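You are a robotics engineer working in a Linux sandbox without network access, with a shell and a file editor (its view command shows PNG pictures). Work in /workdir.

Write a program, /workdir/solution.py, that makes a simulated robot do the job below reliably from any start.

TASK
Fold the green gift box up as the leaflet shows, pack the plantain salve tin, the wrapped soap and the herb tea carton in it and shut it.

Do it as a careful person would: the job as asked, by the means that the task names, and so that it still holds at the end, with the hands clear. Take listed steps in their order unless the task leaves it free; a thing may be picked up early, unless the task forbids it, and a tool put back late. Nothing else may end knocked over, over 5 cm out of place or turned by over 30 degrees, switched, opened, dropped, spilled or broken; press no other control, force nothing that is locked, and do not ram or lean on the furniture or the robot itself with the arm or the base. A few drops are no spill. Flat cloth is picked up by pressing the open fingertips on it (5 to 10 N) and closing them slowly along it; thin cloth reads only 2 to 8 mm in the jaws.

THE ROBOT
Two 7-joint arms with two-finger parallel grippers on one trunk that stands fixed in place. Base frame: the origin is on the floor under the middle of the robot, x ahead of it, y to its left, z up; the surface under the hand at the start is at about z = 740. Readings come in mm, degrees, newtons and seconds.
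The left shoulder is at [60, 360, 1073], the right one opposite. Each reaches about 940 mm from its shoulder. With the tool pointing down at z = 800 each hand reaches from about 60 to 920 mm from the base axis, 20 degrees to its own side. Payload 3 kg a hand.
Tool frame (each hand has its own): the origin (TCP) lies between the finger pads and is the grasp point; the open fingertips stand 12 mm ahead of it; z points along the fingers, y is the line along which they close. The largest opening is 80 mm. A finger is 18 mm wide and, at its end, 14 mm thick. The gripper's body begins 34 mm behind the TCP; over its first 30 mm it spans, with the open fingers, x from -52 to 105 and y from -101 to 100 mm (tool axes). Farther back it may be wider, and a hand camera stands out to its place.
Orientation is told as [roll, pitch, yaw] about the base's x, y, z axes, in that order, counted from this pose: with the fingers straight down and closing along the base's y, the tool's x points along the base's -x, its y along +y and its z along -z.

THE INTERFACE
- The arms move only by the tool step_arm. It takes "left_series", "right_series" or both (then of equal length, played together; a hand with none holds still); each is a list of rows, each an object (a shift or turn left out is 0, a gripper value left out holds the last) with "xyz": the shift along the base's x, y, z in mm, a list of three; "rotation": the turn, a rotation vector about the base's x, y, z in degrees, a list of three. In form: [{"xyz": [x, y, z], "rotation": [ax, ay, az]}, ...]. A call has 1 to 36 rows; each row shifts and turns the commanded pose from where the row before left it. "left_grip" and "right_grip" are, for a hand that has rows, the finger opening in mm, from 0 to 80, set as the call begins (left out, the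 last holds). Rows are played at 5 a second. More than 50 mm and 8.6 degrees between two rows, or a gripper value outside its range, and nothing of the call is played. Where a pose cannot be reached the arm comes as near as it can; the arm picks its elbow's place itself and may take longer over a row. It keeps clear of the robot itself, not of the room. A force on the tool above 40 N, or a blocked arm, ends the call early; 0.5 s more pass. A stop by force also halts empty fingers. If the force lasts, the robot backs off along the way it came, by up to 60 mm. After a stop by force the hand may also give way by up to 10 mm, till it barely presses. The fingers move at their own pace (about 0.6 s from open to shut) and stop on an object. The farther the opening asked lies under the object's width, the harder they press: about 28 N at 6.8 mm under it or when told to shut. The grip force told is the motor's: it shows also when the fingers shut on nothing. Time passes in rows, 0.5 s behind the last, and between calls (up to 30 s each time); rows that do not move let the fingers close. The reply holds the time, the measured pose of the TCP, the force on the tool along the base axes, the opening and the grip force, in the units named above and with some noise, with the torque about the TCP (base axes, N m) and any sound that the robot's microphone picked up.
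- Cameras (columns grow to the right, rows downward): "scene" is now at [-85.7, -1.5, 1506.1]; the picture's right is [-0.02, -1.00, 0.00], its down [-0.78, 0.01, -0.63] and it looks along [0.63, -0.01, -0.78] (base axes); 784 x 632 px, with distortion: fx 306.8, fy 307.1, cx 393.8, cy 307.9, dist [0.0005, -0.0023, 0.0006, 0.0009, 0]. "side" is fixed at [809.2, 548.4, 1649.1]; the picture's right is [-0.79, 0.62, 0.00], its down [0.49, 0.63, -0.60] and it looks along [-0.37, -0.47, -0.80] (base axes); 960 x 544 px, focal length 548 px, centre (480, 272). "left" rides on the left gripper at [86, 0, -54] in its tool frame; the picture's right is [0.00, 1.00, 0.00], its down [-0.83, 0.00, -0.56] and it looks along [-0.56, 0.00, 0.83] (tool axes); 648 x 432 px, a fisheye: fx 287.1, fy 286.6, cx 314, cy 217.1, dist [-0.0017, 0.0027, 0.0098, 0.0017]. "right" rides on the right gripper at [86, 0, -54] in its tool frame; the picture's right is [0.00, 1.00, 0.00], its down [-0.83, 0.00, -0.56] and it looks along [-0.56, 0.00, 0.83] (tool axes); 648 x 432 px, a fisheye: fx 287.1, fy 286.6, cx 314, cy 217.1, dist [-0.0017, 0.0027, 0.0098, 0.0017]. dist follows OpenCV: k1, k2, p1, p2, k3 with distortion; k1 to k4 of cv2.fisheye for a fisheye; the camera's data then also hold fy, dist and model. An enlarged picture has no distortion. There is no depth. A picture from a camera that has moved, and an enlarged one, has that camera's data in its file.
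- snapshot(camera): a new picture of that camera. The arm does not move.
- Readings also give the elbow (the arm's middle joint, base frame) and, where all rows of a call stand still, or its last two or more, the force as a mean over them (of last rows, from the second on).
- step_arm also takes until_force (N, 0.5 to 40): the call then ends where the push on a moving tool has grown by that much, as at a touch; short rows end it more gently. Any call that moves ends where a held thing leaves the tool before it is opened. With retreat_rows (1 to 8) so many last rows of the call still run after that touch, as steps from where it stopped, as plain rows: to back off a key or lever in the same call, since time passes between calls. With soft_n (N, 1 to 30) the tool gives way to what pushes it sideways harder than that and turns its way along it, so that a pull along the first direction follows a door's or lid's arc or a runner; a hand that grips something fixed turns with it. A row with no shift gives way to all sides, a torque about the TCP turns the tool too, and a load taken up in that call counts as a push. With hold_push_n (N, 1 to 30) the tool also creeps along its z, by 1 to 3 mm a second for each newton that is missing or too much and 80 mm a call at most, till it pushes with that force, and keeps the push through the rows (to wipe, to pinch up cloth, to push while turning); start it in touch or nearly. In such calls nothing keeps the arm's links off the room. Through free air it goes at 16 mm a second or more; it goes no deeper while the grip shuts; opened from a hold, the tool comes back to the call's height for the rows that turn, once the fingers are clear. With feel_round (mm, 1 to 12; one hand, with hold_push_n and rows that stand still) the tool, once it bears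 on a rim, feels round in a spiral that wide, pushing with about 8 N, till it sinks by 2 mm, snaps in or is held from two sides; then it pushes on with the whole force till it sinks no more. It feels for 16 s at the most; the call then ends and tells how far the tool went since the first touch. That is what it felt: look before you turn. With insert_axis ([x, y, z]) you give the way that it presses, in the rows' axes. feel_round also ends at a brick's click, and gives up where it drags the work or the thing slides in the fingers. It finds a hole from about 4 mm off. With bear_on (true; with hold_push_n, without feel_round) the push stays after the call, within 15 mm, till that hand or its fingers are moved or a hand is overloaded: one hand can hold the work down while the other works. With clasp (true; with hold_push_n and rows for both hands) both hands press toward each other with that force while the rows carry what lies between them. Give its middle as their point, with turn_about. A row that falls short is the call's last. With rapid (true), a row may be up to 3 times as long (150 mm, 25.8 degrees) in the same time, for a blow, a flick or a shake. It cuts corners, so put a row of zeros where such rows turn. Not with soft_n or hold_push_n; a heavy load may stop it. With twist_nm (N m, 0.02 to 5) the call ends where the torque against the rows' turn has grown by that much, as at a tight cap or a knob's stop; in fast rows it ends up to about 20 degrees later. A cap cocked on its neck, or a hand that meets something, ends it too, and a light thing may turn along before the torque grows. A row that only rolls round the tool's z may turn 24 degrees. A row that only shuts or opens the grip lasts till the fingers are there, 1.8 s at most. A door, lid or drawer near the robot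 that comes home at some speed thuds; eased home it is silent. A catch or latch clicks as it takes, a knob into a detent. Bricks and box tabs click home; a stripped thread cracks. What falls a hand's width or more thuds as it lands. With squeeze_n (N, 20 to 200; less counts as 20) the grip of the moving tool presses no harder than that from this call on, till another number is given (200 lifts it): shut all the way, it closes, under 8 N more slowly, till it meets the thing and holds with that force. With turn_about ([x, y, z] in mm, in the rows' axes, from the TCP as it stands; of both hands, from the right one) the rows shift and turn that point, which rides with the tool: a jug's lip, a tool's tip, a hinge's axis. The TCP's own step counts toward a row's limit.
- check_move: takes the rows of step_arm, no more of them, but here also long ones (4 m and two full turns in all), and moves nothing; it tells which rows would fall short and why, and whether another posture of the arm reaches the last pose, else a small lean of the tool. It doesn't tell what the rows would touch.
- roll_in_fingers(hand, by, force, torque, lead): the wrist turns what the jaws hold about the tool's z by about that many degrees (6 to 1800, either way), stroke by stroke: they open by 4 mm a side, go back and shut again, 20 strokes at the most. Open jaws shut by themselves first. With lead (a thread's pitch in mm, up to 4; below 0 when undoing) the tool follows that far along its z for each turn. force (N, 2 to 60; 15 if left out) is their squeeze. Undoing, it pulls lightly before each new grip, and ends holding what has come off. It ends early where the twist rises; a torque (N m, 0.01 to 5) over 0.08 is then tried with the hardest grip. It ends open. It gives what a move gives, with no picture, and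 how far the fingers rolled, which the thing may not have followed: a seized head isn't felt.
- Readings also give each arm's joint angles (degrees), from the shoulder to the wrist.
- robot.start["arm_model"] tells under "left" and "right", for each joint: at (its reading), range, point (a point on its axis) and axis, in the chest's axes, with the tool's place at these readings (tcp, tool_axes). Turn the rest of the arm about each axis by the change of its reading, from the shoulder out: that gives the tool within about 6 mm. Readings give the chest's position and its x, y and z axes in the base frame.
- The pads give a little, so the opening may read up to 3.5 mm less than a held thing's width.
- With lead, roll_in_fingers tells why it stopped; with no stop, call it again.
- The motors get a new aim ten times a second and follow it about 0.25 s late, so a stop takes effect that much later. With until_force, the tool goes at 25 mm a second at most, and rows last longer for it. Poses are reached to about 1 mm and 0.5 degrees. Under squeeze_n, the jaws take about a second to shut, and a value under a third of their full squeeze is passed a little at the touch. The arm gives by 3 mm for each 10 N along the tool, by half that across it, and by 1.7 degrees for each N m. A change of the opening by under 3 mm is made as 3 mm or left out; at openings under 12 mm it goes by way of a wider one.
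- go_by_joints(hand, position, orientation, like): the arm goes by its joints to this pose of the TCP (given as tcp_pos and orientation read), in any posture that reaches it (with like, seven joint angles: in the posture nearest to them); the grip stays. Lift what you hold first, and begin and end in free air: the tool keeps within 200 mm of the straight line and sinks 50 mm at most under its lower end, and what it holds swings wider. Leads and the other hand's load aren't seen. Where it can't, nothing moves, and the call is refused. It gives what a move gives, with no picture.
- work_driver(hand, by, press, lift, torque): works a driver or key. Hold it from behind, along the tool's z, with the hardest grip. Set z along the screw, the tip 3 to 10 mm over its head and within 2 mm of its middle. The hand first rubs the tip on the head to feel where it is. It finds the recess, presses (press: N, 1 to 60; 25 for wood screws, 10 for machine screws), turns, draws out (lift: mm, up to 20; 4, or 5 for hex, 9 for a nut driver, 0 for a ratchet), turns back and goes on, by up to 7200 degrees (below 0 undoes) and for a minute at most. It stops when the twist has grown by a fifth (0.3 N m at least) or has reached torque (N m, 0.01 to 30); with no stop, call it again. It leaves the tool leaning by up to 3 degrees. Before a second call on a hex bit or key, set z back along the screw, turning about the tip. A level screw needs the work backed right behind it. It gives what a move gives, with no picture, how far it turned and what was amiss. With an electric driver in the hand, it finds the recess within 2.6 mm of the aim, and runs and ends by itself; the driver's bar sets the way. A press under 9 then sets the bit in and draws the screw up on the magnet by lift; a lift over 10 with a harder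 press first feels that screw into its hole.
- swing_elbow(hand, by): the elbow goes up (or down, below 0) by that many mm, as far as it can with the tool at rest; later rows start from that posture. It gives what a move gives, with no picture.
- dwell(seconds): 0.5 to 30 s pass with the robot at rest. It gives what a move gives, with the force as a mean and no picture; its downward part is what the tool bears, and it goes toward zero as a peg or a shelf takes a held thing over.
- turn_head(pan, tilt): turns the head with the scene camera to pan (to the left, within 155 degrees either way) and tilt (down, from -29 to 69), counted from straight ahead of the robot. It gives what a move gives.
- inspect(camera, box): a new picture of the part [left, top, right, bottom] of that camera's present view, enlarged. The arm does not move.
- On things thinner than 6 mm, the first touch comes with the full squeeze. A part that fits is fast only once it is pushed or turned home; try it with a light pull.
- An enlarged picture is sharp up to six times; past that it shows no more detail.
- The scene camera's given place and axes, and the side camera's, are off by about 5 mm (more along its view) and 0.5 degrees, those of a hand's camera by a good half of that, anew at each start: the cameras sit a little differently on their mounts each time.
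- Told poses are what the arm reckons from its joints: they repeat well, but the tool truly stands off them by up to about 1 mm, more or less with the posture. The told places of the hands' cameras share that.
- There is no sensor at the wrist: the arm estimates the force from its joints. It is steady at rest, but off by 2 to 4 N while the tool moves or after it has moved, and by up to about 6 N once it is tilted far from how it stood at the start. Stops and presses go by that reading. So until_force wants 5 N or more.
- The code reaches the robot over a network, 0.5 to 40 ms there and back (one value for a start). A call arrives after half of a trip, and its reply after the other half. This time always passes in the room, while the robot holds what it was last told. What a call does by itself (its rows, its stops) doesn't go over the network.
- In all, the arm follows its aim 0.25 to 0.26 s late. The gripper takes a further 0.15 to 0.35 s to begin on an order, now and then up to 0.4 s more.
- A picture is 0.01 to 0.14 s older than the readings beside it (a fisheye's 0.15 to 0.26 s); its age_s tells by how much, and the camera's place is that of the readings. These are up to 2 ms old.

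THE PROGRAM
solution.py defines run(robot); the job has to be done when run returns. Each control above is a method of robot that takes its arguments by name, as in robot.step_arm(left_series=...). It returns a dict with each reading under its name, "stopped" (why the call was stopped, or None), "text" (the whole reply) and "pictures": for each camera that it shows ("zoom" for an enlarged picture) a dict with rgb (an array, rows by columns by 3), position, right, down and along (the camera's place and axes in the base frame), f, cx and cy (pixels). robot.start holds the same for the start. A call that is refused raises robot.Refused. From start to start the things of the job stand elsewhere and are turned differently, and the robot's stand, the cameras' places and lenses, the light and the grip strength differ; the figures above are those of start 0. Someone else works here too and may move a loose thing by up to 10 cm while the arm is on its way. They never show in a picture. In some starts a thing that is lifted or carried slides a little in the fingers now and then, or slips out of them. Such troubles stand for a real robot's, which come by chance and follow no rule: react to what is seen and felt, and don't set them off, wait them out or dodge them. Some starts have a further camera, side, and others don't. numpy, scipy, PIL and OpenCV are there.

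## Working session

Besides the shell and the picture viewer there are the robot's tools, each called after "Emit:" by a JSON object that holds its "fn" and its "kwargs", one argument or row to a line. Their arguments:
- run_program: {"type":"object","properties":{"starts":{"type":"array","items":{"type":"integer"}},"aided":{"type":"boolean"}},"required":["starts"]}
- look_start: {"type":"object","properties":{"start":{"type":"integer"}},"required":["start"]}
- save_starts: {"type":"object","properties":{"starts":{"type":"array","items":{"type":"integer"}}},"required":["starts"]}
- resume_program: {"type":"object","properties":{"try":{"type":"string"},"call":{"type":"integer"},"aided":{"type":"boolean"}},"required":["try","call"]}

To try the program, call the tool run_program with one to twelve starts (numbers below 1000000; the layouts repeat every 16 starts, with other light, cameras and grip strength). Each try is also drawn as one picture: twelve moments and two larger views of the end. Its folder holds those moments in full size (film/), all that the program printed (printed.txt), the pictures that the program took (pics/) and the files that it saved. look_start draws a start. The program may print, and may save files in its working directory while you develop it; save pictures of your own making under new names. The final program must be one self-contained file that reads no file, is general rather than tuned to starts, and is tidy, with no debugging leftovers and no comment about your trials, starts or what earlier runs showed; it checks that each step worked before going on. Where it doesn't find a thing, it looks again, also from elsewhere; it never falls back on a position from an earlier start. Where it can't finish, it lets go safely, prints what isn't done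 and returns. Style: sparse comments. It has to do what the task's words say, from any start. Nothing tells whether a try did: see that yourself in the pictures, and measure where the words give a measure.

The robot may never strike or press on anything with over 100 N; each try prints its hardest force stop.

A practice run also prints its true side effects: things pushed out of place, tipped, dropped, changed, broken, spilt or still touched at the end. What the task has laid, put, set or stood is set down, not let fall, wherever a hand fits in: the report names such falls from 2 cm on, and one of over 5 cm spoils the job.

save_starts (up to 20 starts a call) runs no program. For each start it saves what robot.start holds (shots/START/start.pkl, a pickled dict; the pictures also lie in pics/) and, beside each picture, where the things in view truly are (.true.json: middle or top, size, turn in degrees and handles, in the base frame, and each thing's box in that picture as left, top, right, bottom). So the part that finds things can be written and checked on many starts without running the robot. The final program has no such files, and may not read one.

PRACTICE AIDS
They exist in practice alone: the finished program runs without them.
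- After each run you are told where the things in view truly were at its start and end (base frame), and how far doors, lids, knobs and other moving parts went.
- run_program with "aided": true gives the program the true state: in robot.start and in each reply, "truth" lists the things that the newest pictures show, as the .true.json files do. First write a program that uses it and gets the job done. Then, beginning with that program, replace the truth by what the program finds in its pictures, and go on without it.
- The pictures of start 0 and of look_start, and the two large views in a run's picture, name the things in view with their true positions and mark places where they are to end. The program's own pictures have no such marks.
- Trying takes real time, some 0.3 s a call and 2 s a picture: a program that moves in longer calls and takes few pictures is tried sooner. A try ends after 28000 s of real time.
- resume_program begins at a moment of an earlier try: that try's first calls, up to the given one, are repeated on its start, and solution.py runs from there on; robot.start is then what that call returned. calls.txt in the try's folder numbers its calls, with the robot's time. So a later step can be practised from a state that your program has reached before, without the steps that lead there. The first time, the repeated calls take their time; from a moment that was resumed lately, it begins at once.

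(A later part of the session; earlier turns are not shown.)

```bash
cd /workdir && cat src/c_sight.py src/d_bench.py
```

```text
GOODS = {'soap': (70, 44, 18), 'carton': (76, 42, 19), 'tin': (53, 53, 18)}
TINTS = {'soap': vec(-0.03, 0.67), 'carton': vec(-0.03, -0.7), 'tin': vec(-0.19, 0.22)}  # log R/G, log B/G, less the wood's
GREEN = 0.07


class View:
    """An undistorted picture and its camera."""

    def __init__(self, picture, error):
        self.f, self.centre = picture['f'], vec(picture['cx'], picture['cy']) - 0.5
        self.told = vec(picture['position']), np.array([picture[axis] for axis in ('right', 'down', 'along')], float)
        self.correct(error)
        logs = np.log(cv2.GaussianBlur(np.float32(picture['rgb']), (0, 0), 0.7) + 4)
        self.light, self.tint = np.logaddexp(logs[..., 0], 3), logs[..., ::2] - logs[..., 1:2]
        self.green = -self.tint.max(axis=2) - GREEN

    def correct(self, error):
        """error: the camera's shift and turn on its mount."""
        eye, axes = self.told
        self.eye, self.axes = eye + error[:3] @ axes, Rotation.from_rotvec(error[3:], degrees=True).as_matrix() @ axes

    def project(self, points):
        rays = (points - self.eye) @ self.axes.T
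        return self.centre + self.f * rays[..., :2] / np.maximum(rays[..., 2:], 1)

    def pixel_size(self, points):
        return (points - self.eye) @ self.axes[2] / self.f


def sample(image, pixels):
    return cv2.remap(image, np.float32(np.clip(pixels, -9, 9999)), None, cv2.INTER_LINEAR, borderValue=(np.nan,) * 4)


def grid(xs, ys, z):
    return np.stack(np.broadcast_arrays(xs[None], ys[:, None], z), axis=-1).astype(float)


def fill(image, polygon, value=1):
    cv2.fillPoly(image, [np.int32(np.round(np.asarray(polygon) * 16))], value, shift=4)
    return image


class Outline:
    """Points along the edges of all panels, and which of them a camera can see."""

    def __init__(self):
        self.map = np.full((1200, 1200), -1, np.int16)
        rows = []
        for k, (*_, corners) in enumerate(PANELS.values()):
            corners = np.array(corners, float)
            fill(self.map, 2 * corners + 600, k)
            turning = np.sign(cv2.contourArea(np.float32(corners), True))
            for a, b in zip(corners, np.roll(corners, -1, axis=0)):
                n = int(np.linalg.norm(b - a) / 4)
                rows += [(k, *(a + (b - a) * (i + 0.5) / n), *unit(b - a) * turning) for i in range(n)]
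        rows = np.array(rows)
        self.panel, self.flat = rows[:, 0].astype(int), rows[:, 1:3]
        self.along = np.c_[rows[:, 3:], np.zeros(len(rows))]
        self.outward = np.cross(self.along, (0, 0, 1))
        self.cut = self.panel_at(self.flat + 1.2 * self.outward[:, :2]) < 0

    def panel_at(self, flat):
        column, row = np.int32(np.clip(2 * flat + 600.5, 0, 1199)).T
        return self.map[row, column].T

    def hits(self, turns, shifts, eye, points):
        """How far in front of each point its line of sight meets each panel; NaN where it misses."""
        start, ends = (eye - shifts)[:, None] @ turns, (points - shifts[:, None]) @ turns
        part = (CARD / 2 - start[..., 2]) / (ends - start + 1e-9)[..., 2]
        inside = self.panel_at((start + part[..., None] * (ends - start))[..., :2]) == np.arange(len(turns))[:, None]
        return np.where(inside, (1 - part) * np.linalg.norm(points - eye, axis=1), np.nan)

    def seen(self, box, view):
        """Where a green face should end in the picture: panels, points of the flat blank, and the way out in pixels."""
        turns, shifts = box.placed()
        flat = np.c_[self.flat, box.faces(view.eye)[self.panel]]
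        points = box.carry(self.panel, flat)
        along, outward = (np.einsum('nij,nj->ni', turns[self.panel], v) for v in (self.along, self.outward))
        sight = unit(points - view.eye)
        aside = unit(np.cross(sight, along))
        breadth = (aside * outward).sum(axis=1)
        aside *= np.sign(breadth)[:, None]
        hidden = (self.hits(turns, shifts, view.eye, points - aside) > 3).any(axis=0)
        beside = self.hits(turns, shifts, view.eye, points + 3.5 * aside)
        cut_shows = self.cut & ((outward * sight).sum(axis=1) < -0.4) & ~(beside > 3).any(axis=0)
        shown = ~hidden & (abs(breadth) > 0.08) & (np.isnan(beside).all(axis=0) | cut_shows)
        pixels = view.project(points)
        normals = unit(view.project(points + along) - pixels) @ ((0, 1), (-1, 0))
        normals *= np.sign((normals * (view.project(points + aside) - pixels)).sum(axis=1))[:, None]
        shown &= (pixels > 3).all(axis=1) & (pixels < vec(view.green.shape[::-1]) - 4).all(axis=1)
        return self.panel[shown], flat[shown], normals[shown]


OUTLINE = Outline()


class Edges:
    """Pairs the edges that a box should show with the nearest ones in a picture."""

    def __init__(self, box, view, reach):
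        panel, flat, normals = OUTLINE.seen(box, view)
        if len(panel) < 20:
            raise Trouble('the box is out of sight')
        points = box.carry(panel, flat)
        size, pixels = view.pixel_size(points), view.project(points)
        steps = np.arange(-reach - 1, reach + 0.1, 0.5)
        green = sample(view.green, pixels[:, None] + (steps / size[:, None])[..., None] * normals[:, None])
        before, after = green[:, 2:-1], green[:, 3:]
        ends = (green[:, :-3] > 0) & (before > 0) & (after <= 0)
        offsets = np.where(ends, steps[2:-1] + 0.5 * before / np.where(ends, before - after, 1), np.inf)
        offset = offsets[np.arange(len(panel)), abs(offsets).argmin(axis=1)]
        found = np.isfinite(offset)
        self.view, self.share = view, found.mean()
        self.panel, self.flat, self.normals, self.size = panel[found], flat[found], normals[found], size[found]
        self.pixels = pixels[found] + (offset[found] / self.size + 0.5)[:, None] * self.normals

    def gaps(self, box):
        return ((self.view.project(box.carry(self.panel, self.flat)) - self.pixels) * self.normals).sum(axis=1) * self.size


def silhouette(box, view, shrink):
    image = np.zeros((view.green.shape[0] // shrink, view.green.shape[1] // shrink), np.uint8)
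    for (*_, corners), turn, shift, z in zip(PANELS.values(), *box.placed(), box.faces(view.eye)):
        fill(image, (view.project(np.array(corners) @ turn.T[:2] + z * turn[:, 2] + shift) + 0.5) / shrink - 0.5)
    return image


def green_mask(view, shrink):
    rows, columns = (n // shrink for n in view.green.shape)
    return np.float32((view.green[:rows * shrink, :columns * shrink] > 0).reshape(rows, shrink, columns, shrink).mean(axis=(1, 3)))


def fit_silhouette(view, guesses, loose):
    """From each guess, moves the box and its loose folds one at a time until it covers the green best."""
    worth = 0.4 - green_mask(view, 3)

    def descend(guess):
        start = values = guess.values(loose)

        def cost(v):
            return (worth * silhouette(guess.with_values(v, loose), view, 3)).sum() + abs(v - start)[3:].sum()
        best = cost(values)
        for step in (8, 8, 4, 4, 2, 2, 1):
            for axis in np.eye(len(values)):
                for change in (step * axis, -step * axis):
                    while (trial := cost(values + change)) < best:
                        best, values = trial, values + change
        return best, guess.with_values(values, loose)
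    return min(map(descend, guesses), key=lambda result: result[0])[1]


def fit_edges(view, box, loose, reaches=(12, 8, 5, 3)):
    start = box.values(loose)
    for reach in reaches:
        edges = Edges(box, view, reach)
        fit = least_squares(lambda v: np.r_[edges.gaps(box.with_values(v, loose)), 0.1 * (v - start)], box.values(loose),
                            loss='soft_l1', f_scale=reach / 6, max_nfev=12)
        box = box.with_values(fit.x, loose)
    return box


def search_box(view, box):
    """Finds a box of this shape anywhere in the picture."""
    worth, found = green_mask(view, 4) - 0.5, []
    rows, columns = worth.shape
    padded = np.pad(worth, ((rows // 2,) * 2, (columns // 2,) * 2), constant_values=-0.5)
    for yaw in range(0, 360, 6):
        trial = Box(box.x, box.y, yaw, box.folds)
        for _ in range(2):
            _, score, _, corner = cv2.minMaxLoc(cv2.matchTemplate(padded, np.float32(silhouette(trial, view, 4)), cv2.TM_CCORR))
            middle = trial.world(MIDDLE)
            pixel = view.project(middle) + 4 * (vec(corner) - (columns // 2, rows // 2))
            ray = vec((pixel - view.centre) / view.f, 1) @ view.axes
            dx, dy, _ = view.eye + ray * (TABLE_Z - view.eye[2]) / ray[2] - middle
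            trial = Box(trial.x + dx, trial.y + dy, yaw, box.folds)
        found.append((score, trial))
    return max(found, key=lambda result: result[0])[1]


def fit_cameras(shots, blank):
    """Finds how each camera sits on its mount from (camera, view) pairs that all show the flat blank."""
    cameras = sorted({camera for camera, _ in shots})
    spread = np.concatenate([vec(5, 5, 8, 0.5, 0.5, 0.5) * (1 if camera == 'scene' else 0.55) for camera in cameras])
    edges = [Edges(fit_edges(view, fit_silhouette(view, [blank], []), []), view, 5) for _, view in shots]

    def misfit(v):
        errors = dict(zip(cameras, v[3:].reshape(-1, 6)))
        for camera, view in shots:
            view.correct(errors[camera])
        gaps = np.concatenate([e.gaps(Box(*v[:3])) for e in edges])
        return np.r_[gaps / (1 + gaps ** 2) ** 0.25, 3 * v[3:] / spread]
    values = np.r_[blank.values([]), 0 * spread]
    for _ in range(2):
        values = least_squares(misfit, values, max_nfev=15).x
        misfit(values)
        edges = [Edges(Box(*values[:3]), view, 2.5) for _, view in shots]
    if min(e.share for e in edges) < 0.6:
        raise Trouble('the cameras disagree about the blank')
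    return Box(*values[:3]), dict(zip(cameras, values[3:].reshape(-1, 6)))


def darkening(views, frame, lengths, depths):
    """For lines along the frame's X, how much darker it is in front of them than behind."""
    drops = []
    for view in views:
        pixels = view.project(frame.world(grid(lengths, depths, 0)))
        light = np.where(sample(view.green, pixels) > 0, np.nan, sample(view.light, pixels))
        kernel = np.float32(np.r_[-np.ones(6), 0, np.ones(6)] / 6)[:, None]
        drops.append(np.tanh(cv2.filter2D(light, -1, kernel)))
    drops = np.hstack(drops)
    return np.nansum(drops, axis=1) / (np.isfinite(drops).sum(axis=1) + 20)


def find_front_edge(views):
    """A frame on the table's front edge, straight ahead of the robot, with Y into the table."""
    depths = np.arange(200, 640, 1.5)
    scores = {yaw: darkening(views, Box(0, 0, yaw), np.arange(-350, 300, 5.0), depths) for yaw in np.arange(-108, -72, 0.5)}
    yaw = max(scores, key=lambda yaw: scores[yaw].max())
    if scores[yaw].max() < 0.15:
        raise Trouble("the table's edge is not to be seen")
    return Box(depths[scores[yaw].argmax()] / -sin(yaw), 0, yaw)


def find_right_end(view, edge):
    depths = np.arange(-750, -200, 3.0)
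    scores = darkening([view], Box(edge.x, edge.y, edge.yaw + 90), np.arange(20, 280, 4.0), depths)
    return -depths[scores.argmax()] if scores.max() > 0.12 else 750


def find_good(view, name, frame, xs, ys, base=0):
    """The best match on this grid of the frame: its score (1 at best), its place and the yaw of its short side."""
    length, width, height = GOODS[name]
    wood = view.tint[(view.tint[..., 0] > 0.12) & (view.tint[..., 1] < -0.1)]
    tint = view.tint - (np.median(wood, axis=0) if len(wood) > 500 else vec(0.39, -0.42))
    like = {n: np.float32(np.clip(tint @ t / (t @ t), 0, 1)) for n, t in TINTS.items()}
    other = (view.green > 0) | {'tin': tint @ (1, 1) > 0.35, 'soap': tint @ (1, 1) < 0.2, 'carton': False}[name]
    like = np.where(other, np.float32(0), like[name])
    if name == 'tin':
        shape, z, lean = np.array([(25.5 * cos(a), 25.5 * sin(a), 0) for a in range(0, 360, 12)]), base + height, 0
    else:
        shape, z, lean = np.array([(a * width / 2, b * length / 2, 0) for a in (-1, 1) for b in (-1, 1)]), base + height / 2, height / 2

    def match(xs, ys, yaws):
        step, spots = xs[1] - xs[0], grid(xs, ys, z)
        image = np.nan_to_num(sample(like, view.project(frame.world(spots))), nan=0.5)
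        sight = spots.mean(axis=(0, 1)) - frame.local(view.eye)
        half, results = int(70 / step), []
        for yaw in yaws[:1] if name == 'tin' else yaws:
            corners = np.vstack([shape @ rot('z', yaw).T + t * lean * sight / sight[2] for t in (-1, 1)])[:, :2]
            inside = fill(np.zeros((2 * half + 1,) * 2, np.uint8), cv2.convexHull(np.float32(corners))[:, 0] / step + half)
            around = (cv2.distanceTransform(1 - inside, cv2.DIST_L2, 5) < 9 / step) & (inside == 0)
            _, score, _, (i, j) = cv2.minMaxLoc(cv2.filter2D(image, -1, inside / inside.sum() - around / around.sum()))
            results.append((score, xs[i], ys[j], yaw))
        return max(results)
    _, x, y, yaw = match(xs, ys, np.arange(0, 180, 15))
    near = np.arange(-70, 70, 0.7)
    score, x, y, yaw = match(x + near, y + near, np.arange(yaw - 30, yaw + 30, 1.5))
    return score, frame.world((x, y, base)), frame.yaw + yaw

UPRIGHT = (0, -15, 0, 142, 0, 52, 0)
LEANING_IN = (25, 20, 35, 140, -115, 65, -15)
JUT = 72  # from the table's edge to the middle of the box's floor while it is folded


def touching(point, normal, axes, opening=0.0):
    """Where the fingertips have to be so that they touch a face at this point when they push along the normal."""
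    corners = np.array([(x, y * (opening / 2 + 14.5), z) for x, z in ((-9, -3), (-6, 0), (6, 0), (9, -3))
                        for y in (-1, 1)]) @ axes.T
    return point - normal * (corners @ normal).max()


def sweep(a, b, step=5):
    return np.linspace(a, b, int(abs(b - a) / step) + 2)


class Bench:
    """What is known of the table and the box, and the moves and looks that every step needs."""

    def __init__(self, robot):
        self.robot, self.arms = robot, Arms(robot)
        self.errors = dict.fromkeys(('scene', 'left', 'right'), np.zeros(6))
        self.head = self.box = self.edge = self.right_end = self.middle = None

    def at(self, point, axes):
        return self.box.world(point), self.box.axes @ axes

    def here(self, s):
        return self.box.local(self.arms.aim[s][0])

    def offset(self, s, *shift):
        return self.arms.shifted(s, self.box.axes @ vec(*shift))

    def press(self, s, x, y, axes, opening, force=22):
        rest = touching(vec(x, y, CARD), vec(0, 0, -1), axes, opening)
        self.arms.go({s: [self.at(rest + (0, 0, 80), axes), self.at(rest + (0, 0, 10), axes)]}, grip={s: opening})
        self.arms.go({s: [self.at(rest - (0, 0, 1), axes)]}, 4)
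        self.arms.bear(s, force)

    def stand_by(self, s, axes, other=None):
        """Brings a hand to its side of the box, and the other one too if its axes are given."""
        poses = {s: axes} if other is None else {s: axes, -s: other}
        self.arms.go({t: [self.at((250 * t, -40, 150), poses[t])] for t in poses})

    def rest(self, *sides):
        """Takes the hands out of the head camera's way."""
        homes = {s: (vec(480, -400 * s, 980), DOWN) for s in sides or HAND}
        self.arms.move({s: [self.arms.shifted(s, 0, 0, max(0, 880 - self.arms.aim[s][0][2])), home] for s, home in homes.items()}, 45)
        for s, home in homes.items():
            self.arms.swing(s, home, UPRIGHT)

    def zoom(self, camera, box):
        return View(self.robot.inspect(camera=camera, box=[int(v) for v in box])['pictures']['zoom'], self.errors[camera])

    def turn_head(self, pan):
        self.robot.turn_head(pan=pan, tilt=50)
        self.head = View(self.robot.snapshot(camera='scene')['pictures']['scene'], self.errors['scene'])

    def from_head(self, frame, xs, ys, zs=(0,)):
        pixels = self.head.project(frame.world([(x, y, z) for x in xs for y in ys for z in zs]))
        pixels = np.clip(pixels, 0, self.head.green.shape[::-1])
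        return self.zoom('scene', (*pixels.min(axis=0), *pixels.max(axis=0)))

    def from_hand(self, s):
        return self.zoom(HAND[s], (110, 10, 520, 310))

    def search(self, box):
        for pan in (0, 30, -30):
            self.turn_head(pan)
            ahead = Box(600 * cos(pan), 600 * sin(pan), pan - 90, box.folds)
            view = self.from_head(ahead, (-480, 480), (-330, 400))
            box = fit_silhouette(view, [search_box(view, ahead)], [])
            if green_mask(view, 3)[silhouette(box, view, 3) > 0].mean() > 0.6:
                return box
        raise Trouble('the green box is not to be seen')

    def look(self, loose=(), *guesses):
        """Measures where the box stands and how far the loose creases are folded; guesses are folds that it may have."""
        for _ in range(2):
            flat = not any(self.box.folds[name] > 45 for name in ('back',))
            view = self.from_head(self.box, (-240, 240), (-130, 290 if flat else 110), (0, 60 if flat else 215))
            box = fit_edges(view, fit_silhouette(view, [self.box.but(folds) for folds in (*guesses, {})], loose), loose)
            self.seen(view, box, loose, guesses)
            if Edges(box, view, 2.5).share > 0.6:
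                self.box = box
                return
            self.box = self.search(self.box.but(guesses[0] if guesses else {}))
        raise Trouble('the box is in a shape that cannot be made out')

    def survey(self):
        """Finds the blank and the table's edges, and on the blank how the cameras sit."""
        self.rest()
        self.box = self.search(Box(0, 0, 0))
        shots = [('scene', self.from_head(self.box, (-240, 240), (-130, 290)))]
        x, y, _ = self.box.world(MIDDLE)
        above = Box(min(x, 620), np.clip(y, -100, 100), -90)
        for depth, spin in ((-50, 0), (0, 90)):
            self.arms.go({s: [(above.world((135 * s, depth, 210)), above.axes @ stance(spin * s))] * 3 for s in HAND},
                         grip=dict.fromkeys(HAND, 80))
            shots += [(HAND[s], self.from_hand(s)) for s in HAND]
        self.box, self.errors = fit_cameras(shots, self.box)
        self.edge = find_front_edge([view for _, view in shots[-2:]])
        self.right_end = find_right_end(self.from_head(self.edge, (150, 750), (0, 350)), self.edge)
        self.middle = np.clip(self.right_end - 385, -80, 0)
        self.note(f'edge {self.edge.x:.1f} {self.edge.yaw} end {self.right_end} {self.errors}')
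```

```bash
cd /workdir && cat src/e_fold.py
```

```text
class Folding(Bench):
    """The strokes that fold the box."""

    def slide_blank(self):
        """Two pairs of fingertips turn the blank, or draw it on until its front wall juts out over the table's edge."""
        turn = wrap(self.edge.yaw - self.box.yaw)
        half = np.clip(0.65 * turn, -35, 35)  # the fingertips slip
        start, goal = self.edge.local(self.box.world(MIDDLE)), vec(self.middle, JUT, 0) + MIDDLE

        def through(*stops):
            return {s: [(self.edge.world(centre + rot('z', a) @ (105 * s, 0, z)), self.edge.axes @ rot('z', a) @ camera_out(s))
                        for centre, a, z in stops] for s in HAND}
        self.arms.go(through((start, -half, 70), (start, -half, 12)), grip=dict.fromkeys(HAND, 0))
        self.arms.go(through((start, -half, -0.5)), 4)
        self.arms.go(through((goal, -half, -0.5), *((goal, a, -0.5) for a in sweep(-half, half))), 10)
        self.note('slid', 1)
        self.arms.go(through((goal, half, 10), (goal, half, 60)))

    def fold_front(self):
        axes = stance(180, 0, 52)
        ready = self.at((28, -130, 170), axes)
        self.arms.swing(1, ready, LEANING_IN)
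        self.note('ready', 1)
        self.arms.go({-1: [self.at((-180, 40, 160), stance(-180, 0, -25))], 1: [self.at((28, -150, 20), axes)]}, grip={-1: 80, 1: 0})
        self.press(-1, 15, 3, stance(-180, 0, -25), 80, 28)

        def under(a):
            return self.at(self.box.but({'front': a}).on('front', 28, -99.4) + axes @ (-7.5, 0, 1.5), axes)
        self.arms.go({1: [self.at((28, -150, -20), axes), under(-25)]}, 25)
        self.arms.go({1: [under(a) for a in sweep(-25, 142)]}, 6)
        self.arms.wait(8)
        self.note('front held', 1, (0, -50, 20))
        self.arms.go({1: [under(a) for a in sweep(142, 70, 10)]}, 10)
        self.arms.go({1: [self.offset(1, 0, -30, 10)]})
        self.arms.lift_off(-1, 100)
        self.arms.go({-1: [self.offset(-1, -200, 0, 60)]})
        self.rest(-1)
        self.arms.go({1: [ready]})
        self.arms.swing(1, (vec(480, -400, 980), DOWN), UPRIGHT)
        self.note('front', 1, (0, -50, 20))

    def grip_front(self, s, x=50, lean=0):
        """Comes in low and from the front, clear of the lid."""
        axes = camera_out(s, lean)
        spot = self.box.on('front', s * x, -52.4 - 32, CARD / 2)
        over = vec(spot[0], spot[1] - 29, 66)
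        self.arms.go({s: [self.at(over + (0, -45, 50), axes), self.at(over + (0, -30, 4), axes), self.at(over, axes),
                          self.at(over - (0, 0, 25), axes)]}, 30, grip={s: 80})
        self.arms.go({s: [self.at(spot + (0, -10, 0), axes), self.at(spot, axes)]})
        self.arms.set_grip(s, 0, 6)
        self.note('grip front', s)

    def bring(self, depth):
        """Draws the box by its front wall to this far from the table's edge, square to it."""
        self.grip_front(-1, 10)
        held = self.here(-1)
        self.box = Box(*self.edge.world((self.middle, depth, 0))[:2], self.edge.yaw, self.box.folds)
        self.arms.go({-1: [self.at(held, camera_out(-1))]}, 5)

    def hold_front(self, s, x, lean=0):
        self.grip_front(s, x, lean)
        self.press_front(s, lean)

    def press_front(self, s, lean=0):
        held = self.here(s)
        self.arms.go({s: [self.at((held[0], -52.4, held[2] - 5), camera_out(s, lean))]}, 3)

    def free_front(self, s):
        self.arms.set_grip(s, 80)
        x, y, z = self.here(s)
        up = 66 - z
        self.arms.go({s: [self.offset(s, 0, -29, 8), self.offset(s, 0, -29, up), self.offset(s, 0, -65, up + 4),
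                          self.at((x + 30 * s, y - 65, 116), camera_out(s)), self.at((250 * s, -50, 150), camera_out(s))]})

    def fold_back(self):
        axes = rot('z', 14) @ from_side(1, 84)

        def behind(a):
            state = self.box.but({'back': a, 'lid': 6})
            return self.at(touching(state.on('lid', 90, 162), state.normal('lid'), axes), axes)

        def on_wall(a):
            state, upright = self.box.but({'back': a}), stance(-180, 0, -10)
            return self.at(touching(state.on('back', -30, 94), state.normal('back'), upright) - (0, 4, 0), upright)
        self.arms.go({1: [self.at((200, 150, 90), axes)]}, grip={1: 0})
        if self.arms.opening(-1) > 10:
            self.grip_front(-1, 30)
        held, hinge = self.here(-1), vec(0, -52.4, 0)

        def tipped(a, z):
            return self.at(hinge + rot('x', a) @ (held - hinge) + (0, 4, z), rot('x', a) @ camera_out(-1))
        self.arms.go({-1: [tipped(18, 3), tipped(36, 5), tipped(36, 120)]}, 20)
        self.arms.go({1: [self.at((160, 150, 62), axes), self.at((91, 145, 62), axes)]}, 25)
        self.arms.go({-1: [tipped(36, 30), tipped(18, 10), tipped(0, 1)]}, 20)
        self.arms.set_grip(-1, 50)
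        self.arms.go({-1: [self.offset(-1, 0, 0, 70)]})
        self.press(-1, -30, -3, stance(), 80)
        self.arms.go({1: [behind(a) for a in sweep(42, 82)]}, 12)
        self.arms.wait(4)
        self.arms.go({1: [behind(a) for a in sweep(82, 33, 10)]}, 25)
        self.arms.lift_off(-1, 90)
        self.hold_flap(-1)
        self.arms.go({1: [behind(a) for a in sweep(33, 150)]}, 12)
        self.arms.wait(4)
        self.arms.lift_off(-1, 100)
        self.arms.go({-1: [self.at((-40, 45, 115), stance(-180, 0, -10)), on_wall(128)]}, grip={-1: 50})
        self.arms.go({-1: [on_wall(a) for a in sweep(128, 158)]}, 4)
        self.arms.wait(8)
        self.note('back held', -1, (30, -20, 30), 110)
        self.arms.go({-1: [on_wall(a) for a in sweep(158, 128, 10)] + [self.at((-60, 60, 120), stance(-180, 0, -10)),
                                                                       self.at((-270, 60, 150), stance(-160))]})
        self.arms.go({1: [behind(a) for a in sweep(150, 72, 10)] + [(behind(72)[0] + self.box.axes @ (80, 0, 0), behind(72)[1])]}, 20)

    def hold_flap(self, s):
        self.press(s, 188 * s, 0, camera_out(s, 8), 68, 28)

    def hold_floor(self, s):
        self.press(s, 34 * s, -4, stance(), 50, 20)

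    def fold_ears(self, s):
        axes, low = from_side(s, 47), 11

        def round_crease(t, a, aside, r=38):
            lean = np.interp(a, (30, 65), (62, 47)) if t > 0 else 47
            return self.at((s * (94.5 + r * cos(a) + 1.5 * sin(a)), t * (55.5 - r * sin(a) + aside), low + lean - 47), from_side(s, lean))
        a0, a1 = self.box.folds['back ear', s] - 16, self.box.folds['front ear', s] - 16
        self.arms.go({s: [self.at((200 * s, 60, 70), from_side(s, 62))]}, grip={s: 40})
        self.arms.go({s: [round_crease(1, a0, -20, 64), round_crease(1, a0, -20, 42)]}, 20)
        self.arms.go({s: [round_crease(1, a, -20, np.interp(a, (-40, 0), (42, 38))) for a in sweep(a0, 78, 10)]}, 7)
        self.note('back ear', s, (80 * s, 0, 50), 100)
        self.arms.go({s: [self.at((160 * s, 0, low + 3), axes)]}, 20)
        self.arms.go({s: [self.at((160 * s, -60, low + 3), axes), round_crease(-1, a1, 14.5, 64), round_crease(-1, a1, 14.5)]}, 20, grip={s: 0})
        self.arms.go({s: [round_crease(-1, a, 14.5) for a in sweep(a1, 76, 10)]}, 7)
        self.arms.go({s: [self.at((155 * s, -30, low + 3), axes)]}, 20)
        self.arms.go({s: [self.at((150 * s, 0, low + 3), axes)] * 3}, grip={s: 52})
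        self.arms.go({s: [self.at((95 * s, 0, low + 3), axes), self.at((76 * s, 0, low), axes)]}, 6)
        self.arms.wait(8)
        self.note('ears in', s, (80 * s, 0, 30), 80)
        self.arms.go({s: [self.at((160 * s, 0, low + 3), axes), self.at((190 * s, 0, 90), axes)]}, 25)

    def raise_side(self, s):
        axes, inner = rot('z', -12 * s) @ from_side(s, 72), ('inner', s)

        def under(a):
            state = self.box.but({('outer', s): a, ('top', s): 6, inner: 4})
            return touching(state.on(inner, 190 * s, -36), state.normal(inner), axes)
        height = under(25)[2]
        self.arms.go({s: [self.at((260 * s, -36, 110), axes), self.at((250 * s, -36, height), axes)]}, grip={s: 0})
        self.grip_front(-s, 45)
        held, hinge = self.here(-s), vec(0, -52.4, 0)

        def tipped(a, z):
            return self.at(hinge + rot('x', a) @ vec(held[0], 0, held[2]) + (0, -1, z), rot('x', a) @ camera_out(-s))
        self.arms.go({-s: [tipped(12, 2), tipped(12, height + 45)]}, 20)
        self.arms.go({s: [self.at((194 * s, -36, height), axes)]}, 20)
        self.arms.go({-s: [tipped(12, height + 10)]}, 15)
        self.arms.go({-s: [tipped(12, -2)], s: [self.at(under(25), axes)]}, 10)
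        self.note('down', s, (90 * s, 0, 50), 100)
        self.arms.go({s: [self.at(under(a), axes) for a in sweep(25, 91)]}, 10)
        self.arms.go({-s: [tipped(0, -1)]})
        self.arms.wait(6)
        self.note('up', s, (90 * s, 0, 50), 100)
        self.arms.go({s: [self.at(under(a), axes) for a in sweep(91, 32, 10)]}, 20)
        self.arms.go({s: [self.offset(s, 70 * s, 0, 0)]})
        self.arms.set_grip(-s, 36)
        self.arms.go({-s: [self.offset(-s, 0, 0, 70), self.offset(-s, -170 * s, 0, 110)]})

    def roll_side(self, s):
        gap, line, inner = 50, -9, ('inner', s)

        def pushing(up, over):
            top = min(90, over * 0.75)
            state = self.box.but({('outer', s): up, ('top', s): top, inner: over - top})
            x, _, z = state.on(inner, 190 * s, 0) if over else state.on(inner, 211 * s, 0) - (0, 0, np.interp(up, (45, 88), (11, 14)))
            return self.at((x + s * (gap / 2 + np.interp(over, (70, 100), (14.5, 0))), line, z), stance())
        rest = self.box.folds['outer', s]
        first = pushing(rest - 10, 0)
        self.arms.go({s: [(first[0] + (0, 0, 70), first[1]), first]}, grip={s: gap})
        self.hold_front(-s, 60, 12)
        self.note('holding', -s, (70 * s, 0, 50), 100)
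        self.arms.go({s: [pushing(a, 0) for a in sweep(rest - 10, 88)]}, 8)
        self.note(f'up', s, (70 * s, 0, 50), 100)
        self.arms.go({s: [pushing(91, a) for a in sweep(6, 125, 6)]}, 6)
        self.note('over', s, (70 * s, 0, 50), 90)
        for width, z in ((38, 34), (32, 24), (26, 17), (21, 17)):
            self.arms.move({s: [self.at(((96.5 - width / 2) * s, line, z), stance())]}, 4)
            self.arms.move({s: [self.arms.aim[s]] * 3}, grip={s: width})
            self.note(f'width {width}', s, (70 * s, 0, 30), 80)
        self.arms.set_grip(-s, 30)
        self.arms.move({s: [self.at((89.5 * s, line, 17), stance())]}, 4)
        self.arms.move({s: [self.arms.aim[s]] * 7}, grip={s: 0})
        self.rod('pinched', s, 'scene')
        for width, force in ((0, 16), (0, 26), (14, 24), (30, 10)):
            self.arms.move({s: [self.arms.aim[s]] * 7}, grip={s: width}, hold_push_n=force, bear_on=True)
            self.rod('pressed', s, 'scene')
        self.arms.lift_off(s, 25)
        self.arms.go({t: [self.offset(t, 0, 0, 100), self.offset(t, 170 * t, 0, 130)] for t in HAND})
        self.rod('free', s, 'scene')

    def pushing(self, folds, name, axes, contacts):
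        """contacts: corners of a fingertip, each with the spot that it meets as it rolls over the panel."""
        state = self.box.but(folds)
        normal = state.normal(name)
        corner, spot = max(contacts, key=lambda contact: contact[0] @ normal)
        return self.at(state.on(name, *spot) - corner, axes)

    def fold_wing(self, s, most=152):
        axes, wing = from_side(s, 80), ('wing', s)
        contacts = [(vec(-s, -39.5, 0), (124 * s, 163.5)), (vec(-s, -25, 0), (109.5 * s, 163.5))]

        def folded(a):
            return self.pushing({wing: a, 'lid': self.box.folds['lid'] + np.interp(a, (70, 150), (1, -8))}, wing, axes, contacts)
        first = folded(min(self.box.folds[wing], 90) - 25)
        self.arms.go({s: [(first[0] + self.box.axes @ (70 * s, 0, 0), first[1]), first]}, grip={s: 50})
        self.arms.go({s: [folded(a) for a in sweep(min(self.box.folds[wing], 90) - 25, 90, 8)]}, 8)
        self.note('wing 90', s, (60 * s, 30, 110), 100)
        self.arms.go({s: [folded(a) for a in sweep(90, most, 8)]}, 8)
        self.arms.wait(8)
        self.note('wing held', s, (60 * s, 30, 110), 100)
        self.arms.go({s: [folded(a) for a in sweep(most, 70, 15)]}, 15)
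        self.arms.go({s: [self.offset(s, 80 * s, 0, 0)]})
        self.note('wing', s, (60 * s, 30, 110), 100)

    def start_tuck(self):
        axes = from_side(1, 80)

        def folded(a):
            return self.pushing({'tuck': a, 'lid': np.interp(a, (0, 40), (0, 8))}, 'tuck', axes, [(vec(0, -39.5, -7), (52, 251))])
        self.arms.set_grip(-1, 30)
        self.arms.go({-1: [self.at((-50, -52.4, 36), camera_out(-1, 27))]})
        self.arms.set_grip(-1, 0)
        self.press_front(-1, 27)
        first = folded(-35)
        self.arms.go({1: [(first[0] + self.box.axes @ (100, 0, 0), first[1]), first]}, grip={1: 50})
        self.arms.go({1: [folded(a) for a in sweep(-35, 90, 8)]}, 8)
        self.arms.wait(7)
        self.note('tuck 90', 1, (0, 30, 140), 120)
        self.arms.go({1: [folded(a) for a in sweep(90, 25, 12)]}, 15)
        self.arms.go({1: [self.offset(1, 120, 0, 10)]})
        self.free_front(-1)

    def shut_lid(self):
        """One finger on the tuck flap and one on the lid carry both down until the flap is behind the front wall."""
        gap, lid, tuck = 40, self.box.folds['lid'], self.box.folds['tuck']

        def on_tuck(a):
            contacts = [(vec(0, -gap / 2 - 14.5, 0), (0, 256)), (vec(0, -gap / 2, 0), (0, 241.5))]
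            return self.pushing({'lid': lid + np.interp(a, (tuck, tuck + 15), (0, 7)), 'tuck': a}, 'tuck', camera_out(1), contacts)

        def astride(a):
            lean = np.interp(a, (15, 60), (0, 20))
            state, half = self.box.but({'lid': a, 'tuck': 112}), rot('x', lean) @ (0, gap / 2, 0)
            normals = [state.normal(name) for name in ('lid', 'tuck')]
            depths = [n @ (state.on(name, 0, 211) - t * half) for n, name, t in zip(normals, ('lid', 'tuck'), (1, -1))]
            return self.at(np.linalg.solve(normals + [vec(1, 0, 0)], depths + [0]), rot('x', lean) @ camera_out(1))

        def on_lid(a, lean, y):
            return self.pushing({'lid': a}, 'lid', rot('x', lean) @ camera_out(1), [(rot('x', lean) @ (0, gap / 2, 0), (0, y))])
        first, behind = on_tuck(tuck), rot('y', -28) @ stance(-180, 0, -28)
        stop = touching(vec(0, 54.5, 42), vec(0, -1, 0), behind)
        self.arms.go({1: [self.at((200, -20, 240), camera_out(1)), (first[0] + (0, 0, 40), first[1]), (first[0] + (0, 0, 8), first[1])],
                      -1: [self.at((-280, 90, 120), behind)]}, grip={1: gap, -1: 0})
        self.arms.go({1: [on_tuck(a) for a in sweep(tuck, 98)]}, 6)
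        self.arms.go({1: [astride(a) for a in sweep(lid + 10, 42)]}, 5)
        self.arms.go({-1: [self.at(stop + (-130, 40, 5), behind), self.at(stop + (-40, 20, 0), behind), self.at(stop + (0, 10, 0), behind)]})
        self.arms.go({-1: [self.at(stop, behind)]}, 4)
        self.note('stop', -1)
        self.note('lid 42', 1, (0, 0, 90), 130)
        self.arms.go({1: [astride(a) for a in sweep(42, 59)]}, 5)
        self.note('lid 59', 1, (0, 0, 90), 130)
        self.arms.go({1: [astride(a) for a in sweep(59, 68)]}, 4)
        self.note('lid 68', 1, (0, 0, 90), 130)
        self.arms.go({1: [on_lid(72, 6, 173), on_lid(77, 0, 176), on_lid(88, 0, 180)]}, 4)
        self.note('lid 88', 1, (0, 0, 60), 130)
        self.arms.go({1: [on_lid(94, 0, 180)]}, 3)
        self.arms.wait(8)
        self.note('pressed', 1, (0, 0, 60), 130)
        self.arms.go({1: [self.offset(1, 0, 0, 70)], -1: [self.at(stop + (-40, 20, 0), behind)]}, 15)
        self.arms.go({-1: [self.at(stop + (-130, 40, 5), behind), self.at((-280, 90, 120), behind)]})
        self.note('free', 1, (0, 0, 60), 130)
```

```bash
cd /workdir && cat src/f_pack.py src/g_job.py src/y_dev.py; cat dev.sh l.sh st.py exp.py state.py
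```

```text
class Packing(Bench):
    """Finds, moves and packs the goods."""

    def overviews(self):
        yield self.from_head(self.edge, (-560, min(self.right_end, 600)), (-20, 500))
        for s in HAND:
            for depth in (60, 220):
                self.arms.go({s: [(self.edge.world((self.middle + 330 * s, depth, 240)), self.edge.axes @ stance())] * 3}, grip={s: 80})
                view = self.from_hand(s)
                self.rest(s)
                yield view

    def locate(self, name):
        for view in self.overviews():
            score, spot, yaw = find_good(view, name, self.edge, np.arange(-650, self.right_end, 3.0), np.arange(0, 520, 3.0))
            self.found(view, name, score, spot, yaw)
            if score > 0.45:
                return spot, yaw
        raise Trouble(f'the {name} is not to be seen')

    def close_up(self, s, name, spot, base=0):
        near = np.arange(-130, 130, 2.0)
        view = self.from_hand(s)
        score, spot, yaw = find_good(view, name, Box(*spot[:2], self.edge.yaw), near, near, base)
        self.found(view, name, score, spot, yaw)
        if score < 0.45:
            raise Trouble(f'the {name} is not where it was')
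        return spot, yaw

    def pick(self, name):
        """Lifts a thing with the hand on its side, and tells which that is."""
        spot, yaw = self.locate(name)
        s, width = 1 if self.edge.local(spot)[0] > self.middle else -1, GOODS[name][1]

        def over(z):
            axes = self.edge.axes @ stance(0 if name == 'tin' else wrap(yaw - self.edge.yaw - 20 * s, 180) + 20 * s)
            return spot + (0, 0, z) + axes[:, 0] * (0 if name == 'tin' else 4), axes
        self.arms.go({s: [over(200)]}, grip={s: min(80, width + 28)}, squeeze_n=200)
        for _ in range(3):
            self.arms.go({s: [over(70)] * 3})
            before, (spot, yaw) = spot, self.close_up(s, name, spot)
            if np.linalg.norm(spot - before) < 15:
                break
        self.arms.go({s: [over(60), over(28)]})
        self.arms.go({s: [over(9)]}, 5, until_force=10)
        self.arms.set_grip(s, 0, 7, squeeze_n=20)
        self.check_held(s, name)
        self.arms.go({s: [over(33)]}, 12, carrying=True)
        return s

    def check_held(self, s, name):
        self.note('held ' + name, s)
        if abs(self.arms.opening(s) - GOODS[name][1]) > 7:
            raise Trouble(f'the {name} is not in the fingers')

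    def aside(self, spot, margin):
        """Whether a thing at this spot of the table is clear of the blank's way and of the folding hands."""
        x, y = spot[0] - self.middle, spot[1]
        way = np.linspace(self.edge.local(self.box.world(MIDDLE)), vec(self.middle, JUT, 0) + MIDDLE, 10)
        return (np.linalg.norm((way - spot)[:, :2], axis=1).min() > 275 + margin and abs(x) > 310 + margin
                and 115 + margin < y < (185 if x > 0 else 350) - margin)

    def in_the_way(self):
        spots = {name: self.edge.local(self.locate(name)[0]) for name in GOODS}
        return [name for name in GOODS if not self.aside(spots[name], 0)], spots

    def set_aside(self, name, spots):
        side = np.sign(spots[name][0] - self.middle)
        free = [p for p in grid(self.middle + side * np.arange(325, 560, 10), np.arange(130, 340, 10), 0).reshape(-1, 3)
                if p[0] < self.right_end - 40 and self.aside(p, 12)
                and all(np.linalg.norm(p - spots[other]) > 110 for other in GOODS if other != name)]
        if not free:
            raise Trouble(f'there is no room to set the {name} aside')
        goal, axes = self.edge.world(min(free, key=lambda p: np.linalg.norm(p - spots[name]))), self.edge.axes @ stance()
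        s = self.pick(name)
        self.arms.go({s: [(goal + (0, 0, 33), axes), (goal + (0, 0, 16), axes)]}, 25, carrying=True)
        self.arms.move({s: [(goal + (0, 0, 9.5), axes)]}, 4, until_force=8)
        self.arms.set_grip(s, GOODS[name][1] + 20, squeeze_n=200)
        self.rest(s)

    def pack(self, name):
        """The two blocks go to the ends of the box and are pushed out to make room for the tin between them."""
        side = {'soap': -1, 'carton': 1, 'tin': 0}[name]
        x, width, axes = 30.5 * side, GOODS[name][1], stance()
        s = self.pick(name)
        way = [(250 * s, max(-8, self.here(s)[1]), 33), (250 * s, -8, 33), (190 * s, -8, 36), (135 * s, -8, 82), (x, -8, 82), (x, -5, 35)]
        self.arms.go({s: [self.at(p, axes) for p in way]}, 30, carrying=True)
        self.arms.move({s: [self.at((x, -5, 16 if side else 24), axes)]}, 5, until_force=10)
        self.arms.set_grip(s, width + 7, squeeze_n=200)
        if side:
            behind = x - side * (width / 2 + 20)
            self.arms.go({s: [self.at((x, -5, 32), axes)]}, 10)
            self.arms.go({s: [self.at((behind, -5, 32), axes)] * 4}, grip={s: 0})
            self.arms.go({s: [self.at((behind, -5, 16.5), axes), self.at((side * 17, -5, 16.5), axes), self.at((side * 12, -5, 17), axes)]}, 6)
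        self.arms.go({s: [self.at((self.here(s)[0], -8, 45), axes)]})
        self.arms.go({s: [self.at((0, -8, 90), axes)] * 4}, grip={s: 80})
        spot = self.box.local(self.close_up(s, name, self.box.world((0, 0, 0)), CARD)[0])
        self.arms.go({s: [self.at((250 * s, -30, 120), axes)]})
        if abs(spot[0]) > 82 - width / 2 or abs(spot[1]) > 25:
            raise Trouble(f'the {name} does not lie in the box')


WALLS = ['front', 'back', 'lid'] + [(ear, s) for ear in ('front ear', 'back ear') for s in HAND]


class Job(Folding, Packing):
    def blank_in_place(self):
        x, y, _ = self.edge.local(self.box.world((0, 0, 0)))
        return abs(x - self.middle) < 15 and abs(y - JUT) < 4 and abs(wrap(self.box.yaw - self.edge.yaw)) < 2.5

    def lay_out(self):
        self.rest()
        for _ in range(12):
            self.look()
            names, spots = self.in_the_way()
            if names:
                self.set_aside(names[0], spots)
            elif self.blank_in_place():
                return
            else:
                self.slide_blank()
                self.rest()
        raise Trouble('the blank does not get to the edge of the table')

    def walls(self):
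        self.fold_front()
        self.look(WALLS, {'front': 86, ('front ear', 1): -10, ('front ear', -1): -10})
        self.stand_by(-1, camera_out(-1))
        self.fold_back()
        self.rest()
        self.look(WALLS, {'back': 89, ('back ear', 1): -15, ('back ear', -1): -15})

    def straighten(self):
        x, y, _ = self.edge.local(self.box.world((0, 0, 0)))
        if abs(x - self.middle) > 20 or not 60 < y < 95 or abs(wrap(self.box.yaw - self.edge.yaw)) > 6:
            self.stand_by(-1, camera_out(-1))
            self.bring(78)
            self.free_front(-1)
            self.rest()
            self.look(WALLS)

    def ears(self):
        for s in (1, -1):
            self.straighten()
            self.stand_by(s, from_side(s, 47), stance())
            self.hold_floor(-s)
            self.fold_ears(s)
            self.arms.lift_off(-s, 90)
            self.stand_by(-s, stance())
            self.rest()
            self.look(WALLS, {('front ear', s): 82, ('back ear', s): 82})

    def side(self, s):
        loose = ['front', 'back', 'lid', ('outer', s), ('top', s), ('inner', s)]
        self.straighten()
        self.stand_by(-s, camera_out(-s))
        self.raise_side(s)
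        self.rest()
        self.look(loose, {('outer', s): 49})
        self.stand_by(-s, camera_out(-s), stance())
        self.roll_side(s)
        self.rest()
        self.look(loose, {'front': 90, 'back': 89, **{(n, s): 90 for n in ('outer', 'top', 'inner', 'front ear', 'back ear')}})

    def goods(self):
        for name in GOODS:
            self.pack(name)
            self.rest()
            self.look(['lid'])

    def flaps(self):
        loose = ['lid', 'tuck', ('wing', 1), ('wing', -1)]
        self.stand_by(1, from_side(1, 80), camera_out(-1))
        self.bring(90)
        self.press_front(-1)
        self.fold_wing(1)
        self.start_tuck()
        self.rest()
        self.look(loose, {('wing', 1): 89, 'tuck': 50})
        self.stand_by(-1, from_side(-1, 80), camera_out(1))
        self.hold_front(1, 10)
        self.fold_wing(-1)
        self.free_front(1)
        self.rest()
        self.look(loose, {('wing', -1): 89})

    def shut(self):
        self.shut_lid()
        self.rest()
        self.look(['lid', 'tuck'], {'lid': 90, 'tuck': 90}, {'lid': 53, 'tuck': 55})

import builtins
def print(*a):
    with open('log.txt','a') as f: builtins.print(*a,file=f)


np.set_printoptions(precision=1, suppress=True, linewidth=200)
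NAMES = {'front wall': 'front', 'back wall': 'back', 'lid': 'lid', 'tuck flap': 'tuck'}
for _s, _h in HAND.items():
    NAMES.update({f'{_h} front ear': ('front ear', _s), f'{_h} back ear': ('back ear', _s), f'{_h} lid wing': ('wing', _s),
                  f'{_h} outer wall': ('outer', _s), f'{_h} wall top': ('top', _s), f'{_h} inner wall': ('inner', _s)})


def short(n):
    return n if isinstance(n, str) else {'front ear': 'fe', 'back ear': 'be'}.get(n[0], n[0]) + 'LR'[n[1] > 0]


FULL={'soap':'wrapped soap','tin':'plantain salve tin','carton':'herb tea carton'}
import pickle
class Dev(Job):
    def __init__(self, robot):
        Job.__init__(self, robot)
        self.cams = {}; self.last = {}; self.cam = 'scene'; self.n = 0; self.peeking = False
        import traceback
        class Spy:
            def __getattr__(_, k): return getattr(robot, k)
            def step_arm(_, **k):
                r = robot.step_arm(**k)
                extra = [l[:150] for l in r['text'].split('\n') if l and not l.startswith(('left_', 'right_', 'left joints', 'right joints', 'time_s', 'chest', 'head', 'stops so'))]
                if extra: print(f"[{r['time_s']:.1f}] !", [f'{f.name}:{f.lineno}' for f in traceback.extract_stack() if f.name not in ('step_arm', 'move', 'go', 'traced')][-2:], *extra)
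                return r
        self.arms.robot = Spy()

    def zoom(self, camera, box):
        r = self.robot.inspect(camera=camera, box=[int(v) for v in box])
        v = View(r['pictures']['zoom'], self.errors[camera]); v.truth = {x['name']: x for x in r.get('truth') or []}; v.n = self.n; v.camera = camera; self.n += 1
        return v

    def found(self, view, name, score, spot, yaw):
        t = view.truth.get(FULL[name])
        if view.camera != 'scene' or score < .55 or t and np.linalg.norm(spot[:2] - t['centre'][:2]) > 5:
            print(f'  #{view.n} {view.camera} {name} {score:.2f} {spot[:2]}', *((spot[:2] - t['centre'][:2], round(wrap(yaw + 90 - t['yaw'], 180)) * (name != 'tin'), t['tilt']) if t else ()))

    def seen(self, view, box, loose, guesses):
        true = {NAMES[n[15:]]: x['now'] for n, x in view.truth.items() if 'now' in x}
        g = view.truth.get('green gift box'); t = self.arms.reply['time_s']
        print(f'[{t:.1f}] #{view.n} Box({box.x:.1f},{box.y:.1f},{box.yaw:.1f}) sh{Edges(box, view, 2.5).share:.2f}', vec(box.x - g['centre'][0], box.y - g['centre'][1], wrap(box.yaw - g['yaw'])) if g else '',
              *(f'{short(n)}={box.folds[n]:.0f}' + (f'/{true[n]:.0f}' if n in true else '') for n in PANELS if n in loose or abs(true.get(n, box.folds[n]) - box.folds[n]) > 4))
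        pickle.dump(dict(prior=(self.box.x, self.box.y, self.box.yaw, self.box.folds), box=(box.x, box.y, box.yaw, box.folds), loose=loose, guesses=guesses, errors=self.errors, truth=view.truth, n=view.n,
                         edge=self.edge and (self.edge.x, self.edge.y, self.edge.yaw), right_end=self.right_end, middle=self.middle, t=t), open(f'look{view.n:03}.pkl', 'wb'))

    def trace(self):
        import traceback
        move = self.arms.move
        def traced(*a, **k):
            r = move(*a, **k); heard = self.arms.heard
            f = [f for f in traceback.extract_stack() if f.name not in ('traced', 'move', 'go', 'set_grip', 'bear', 'lift_off')][-1]
            self.peeking = True
            self.note(f'{f.name}:{f.lineno} ' + ' '.join(f'{HAND[s][0]}{self.box.local(self.arms.pose(s)[0]).round().astype(int)}F{(self.arms.force(s) @ self.box.axes).round().astype(int)}'.replace('  ', ' ').replace('  ', ' ') for s in HAND), None, (0, 0, 50), 240)
            self.peeking = False; self.arms.heard = heard
            return r
        self.arms.move = traced

    def restore(self, d):
        self.errors = {k: vec(v) for k, v in d['errors'].items()}; self.box = Box(*d['box']); self.edge = Box(*d['edge']); self.right_end = d['right_end']; self.middle = d['middle']; self.turn_head(0)

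    def peek(self, P, size, cam):
        if cam not in self.cams or cam in ('left', 'right'):
            self.cams[cam] = self.robot.snapshot(camera=cam)['pictures'][cam]
        p = self.cams[cam]
        d = vec(P) - p['position']; z = d @ p['along']
        u, v = p['cx'] + p['f'] * (d @ p['right']) / z, p['cy'] + p['f'] * (d @ p['down']) / z
        H, W = p['rgb'].shape[:2]; h = size * p['f'] / z * .75; w = h * W / H
        r = self.robot.inspect(camera=cam, box=[int(max(0, u - w)), int(max(0, v - h)), int(min(W, u + w)), int(min(H, v + h))])
        self.n += 1
        return r.get('truth') or []

    def note(self, what, s=None, at=None, size=130, cam=None):
        t = f"[{self.arms.reply['time_s']:.0f}] {what}:"
        if s:
            t += f" {HAND[s][0]} p{self.box.local(self.arms.pose(s)[0])} e{(self.arms.pose(s)[0] - self.arms.aim[s][0]) @ self.box.axes} F{self.arms.force(s) @ self.box.axes} g{self.arms.opening(s)}"
            if what == 'fail': t += f" q{vec(self.arms.reply[HAND[s] + '_joint angles']).round().astype(int)}"
        if at is not None and self.peeking:
            self.truth = self.peek(self.box.world(at), size, cam or self.cam)
            self.angles = {NAMES[x['name'][15:]]: x['now'] for x in self.truth if 'now' in x}
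            t += ' ' + ' '.join(f'{short(n)}={a:.0f}' for n, a in self.angles.items() if abs(a - self.last.get(n, 0)) > 1.2); self.last.update({n: a for n, a in self.angles.items() if abs(a - self.last.get(n, 0)) > 1.2})
            for x in self.truth:
                if x['name'] == 'green gift box':
                    t += f" box{self.box.local(x['centre'])} yaw{wrap(x['yaw'] - self.box.yaw):.1f} tilt{x['tilt']}"
        print(t)

    def rod(self, what, s, cam=None):
        self.note(what, s, (80 * s, 0, 30), 60, cam or HAND[s])
        if not self.peeking: return
        f = {n: self.angles.get((n, s), np.nan) for n in ('outer', 'top', 'inner')}
        print('      ', *f.values(), 'rod', self.box.but({(n, s): a for n, a in f.items()}).on(('inner', s), 212.8 * s, 0, 1.5)[::2].round(2), 'ff', self.arms.reply[HAND[s] + '_finger_force'])


def tray(*a):
    return Box(*a).but({n: 90 for n in PANELS if n not in ('floor', 'lid', 'tuck') and n[0] != 'wing'})


def run(robot):
    j = Dev(robot)
    try:
        main(j, j.arms)
    except (Trouble, robot.Refused) as e:
        import traceback
        for p in (print, builtins.print): p(e, [f'{f.name}:{f.lineno}' for f in traceback.extract_tb(e.__traceback__)][2:])
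        for s in HAND: j.note('fail', s)
#!/bin/bash
cd /workdir; cat src/[a-x]_*.py src/y_dev.py state.py ${1:-exp.py} > solution.py; python3 -m py_compile solution.py
#!/bin/bash
# l.sh RUN [grep]
for d in /workdir/runs/$1*; do echo == $(basename $d); cat $d/log.txt | sed 's/  */ /g; s/\[ /[/g; s/array//g' | grep -E "${2:-.}" | cut -c1-${3:-210}; done
"""st.py RUN_startN t  -> prints call number and writes state.py for the look at time t"""
import sys,glob,pickle,numpy as np
np.set_printoptions(legacy='1.25')
d=min((pickle.load(open(f,'rb')) for f in sorted(glob.glob(f'/workdir/runs/{sys.argv[1]}/look*.pkl'))[::-1]),key=lambda d:abs(d['t']-float(sys.argv[2])))
S={k:d[k] for k in('box','edge','right_end','middle')}; S['errors']={k:list(v) for k,v in d['errors'].items()}
open('/workdir/state.py','w').write(f'\nSTATE={S!r}\n')
print([l for l in open(f'/workdir/runs/{sys.argv[1]}/calls.txt') if l[0].isdigit() and abs(float(l.split()[1])-d['t'])<.15])

def main(j,A):
    j.survey(); j.lay_out(); j.walls(); j.ears(); j.side(1); j.side(-1); j.goods(); j.flaps(); j.shut()

STATE={'box': (507.09044122643314, 0.4673392104002623, 267.27607195207855, {'floor': 0.0, 'front': 86.53994309199616, 'back': 0.5470104539855366, 'lid': -0.4791702143376719, 'tuck': 0.0, ('front ear', -1): -7.885631713486138, ('back ear', -1): 0.058339525665974425, ('wing', -1): 0.0, ('outer', -1): 0.0, ('top', -1): 0.0, ('inner', -1): 0.0, ('front ear', 1): -8.743665899970676, ('back ear', 1): -0.3724932057629191, ('wing', 1): 0.0, ('outer', 1): 0.0, ('top', 1): 0.0, ('inner', 1): 0.0}), 'edge': (435.51658313698846, 0, -90.5), 'right_end': 501.0, 'middle': 0.0, 'errors': {'left': [3.1931223931347326, -0.04804940320673848, 1.6793763944585434, 0.29781173721247545, -0.04868725569772937, -0.01680658767070812],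 'right': [-0.4648361930469531, 0.5912413695989631, -0.5552827668842168, -0.1320469843797439, 0.17103902555117156, -0.09112802362158932], 'scene': [-2.120896264079458, -4.536126841514698, 6.0270859250471736, -0.8489731738924282, -0.1357176182248295, 0.03217565195127195]}}
```

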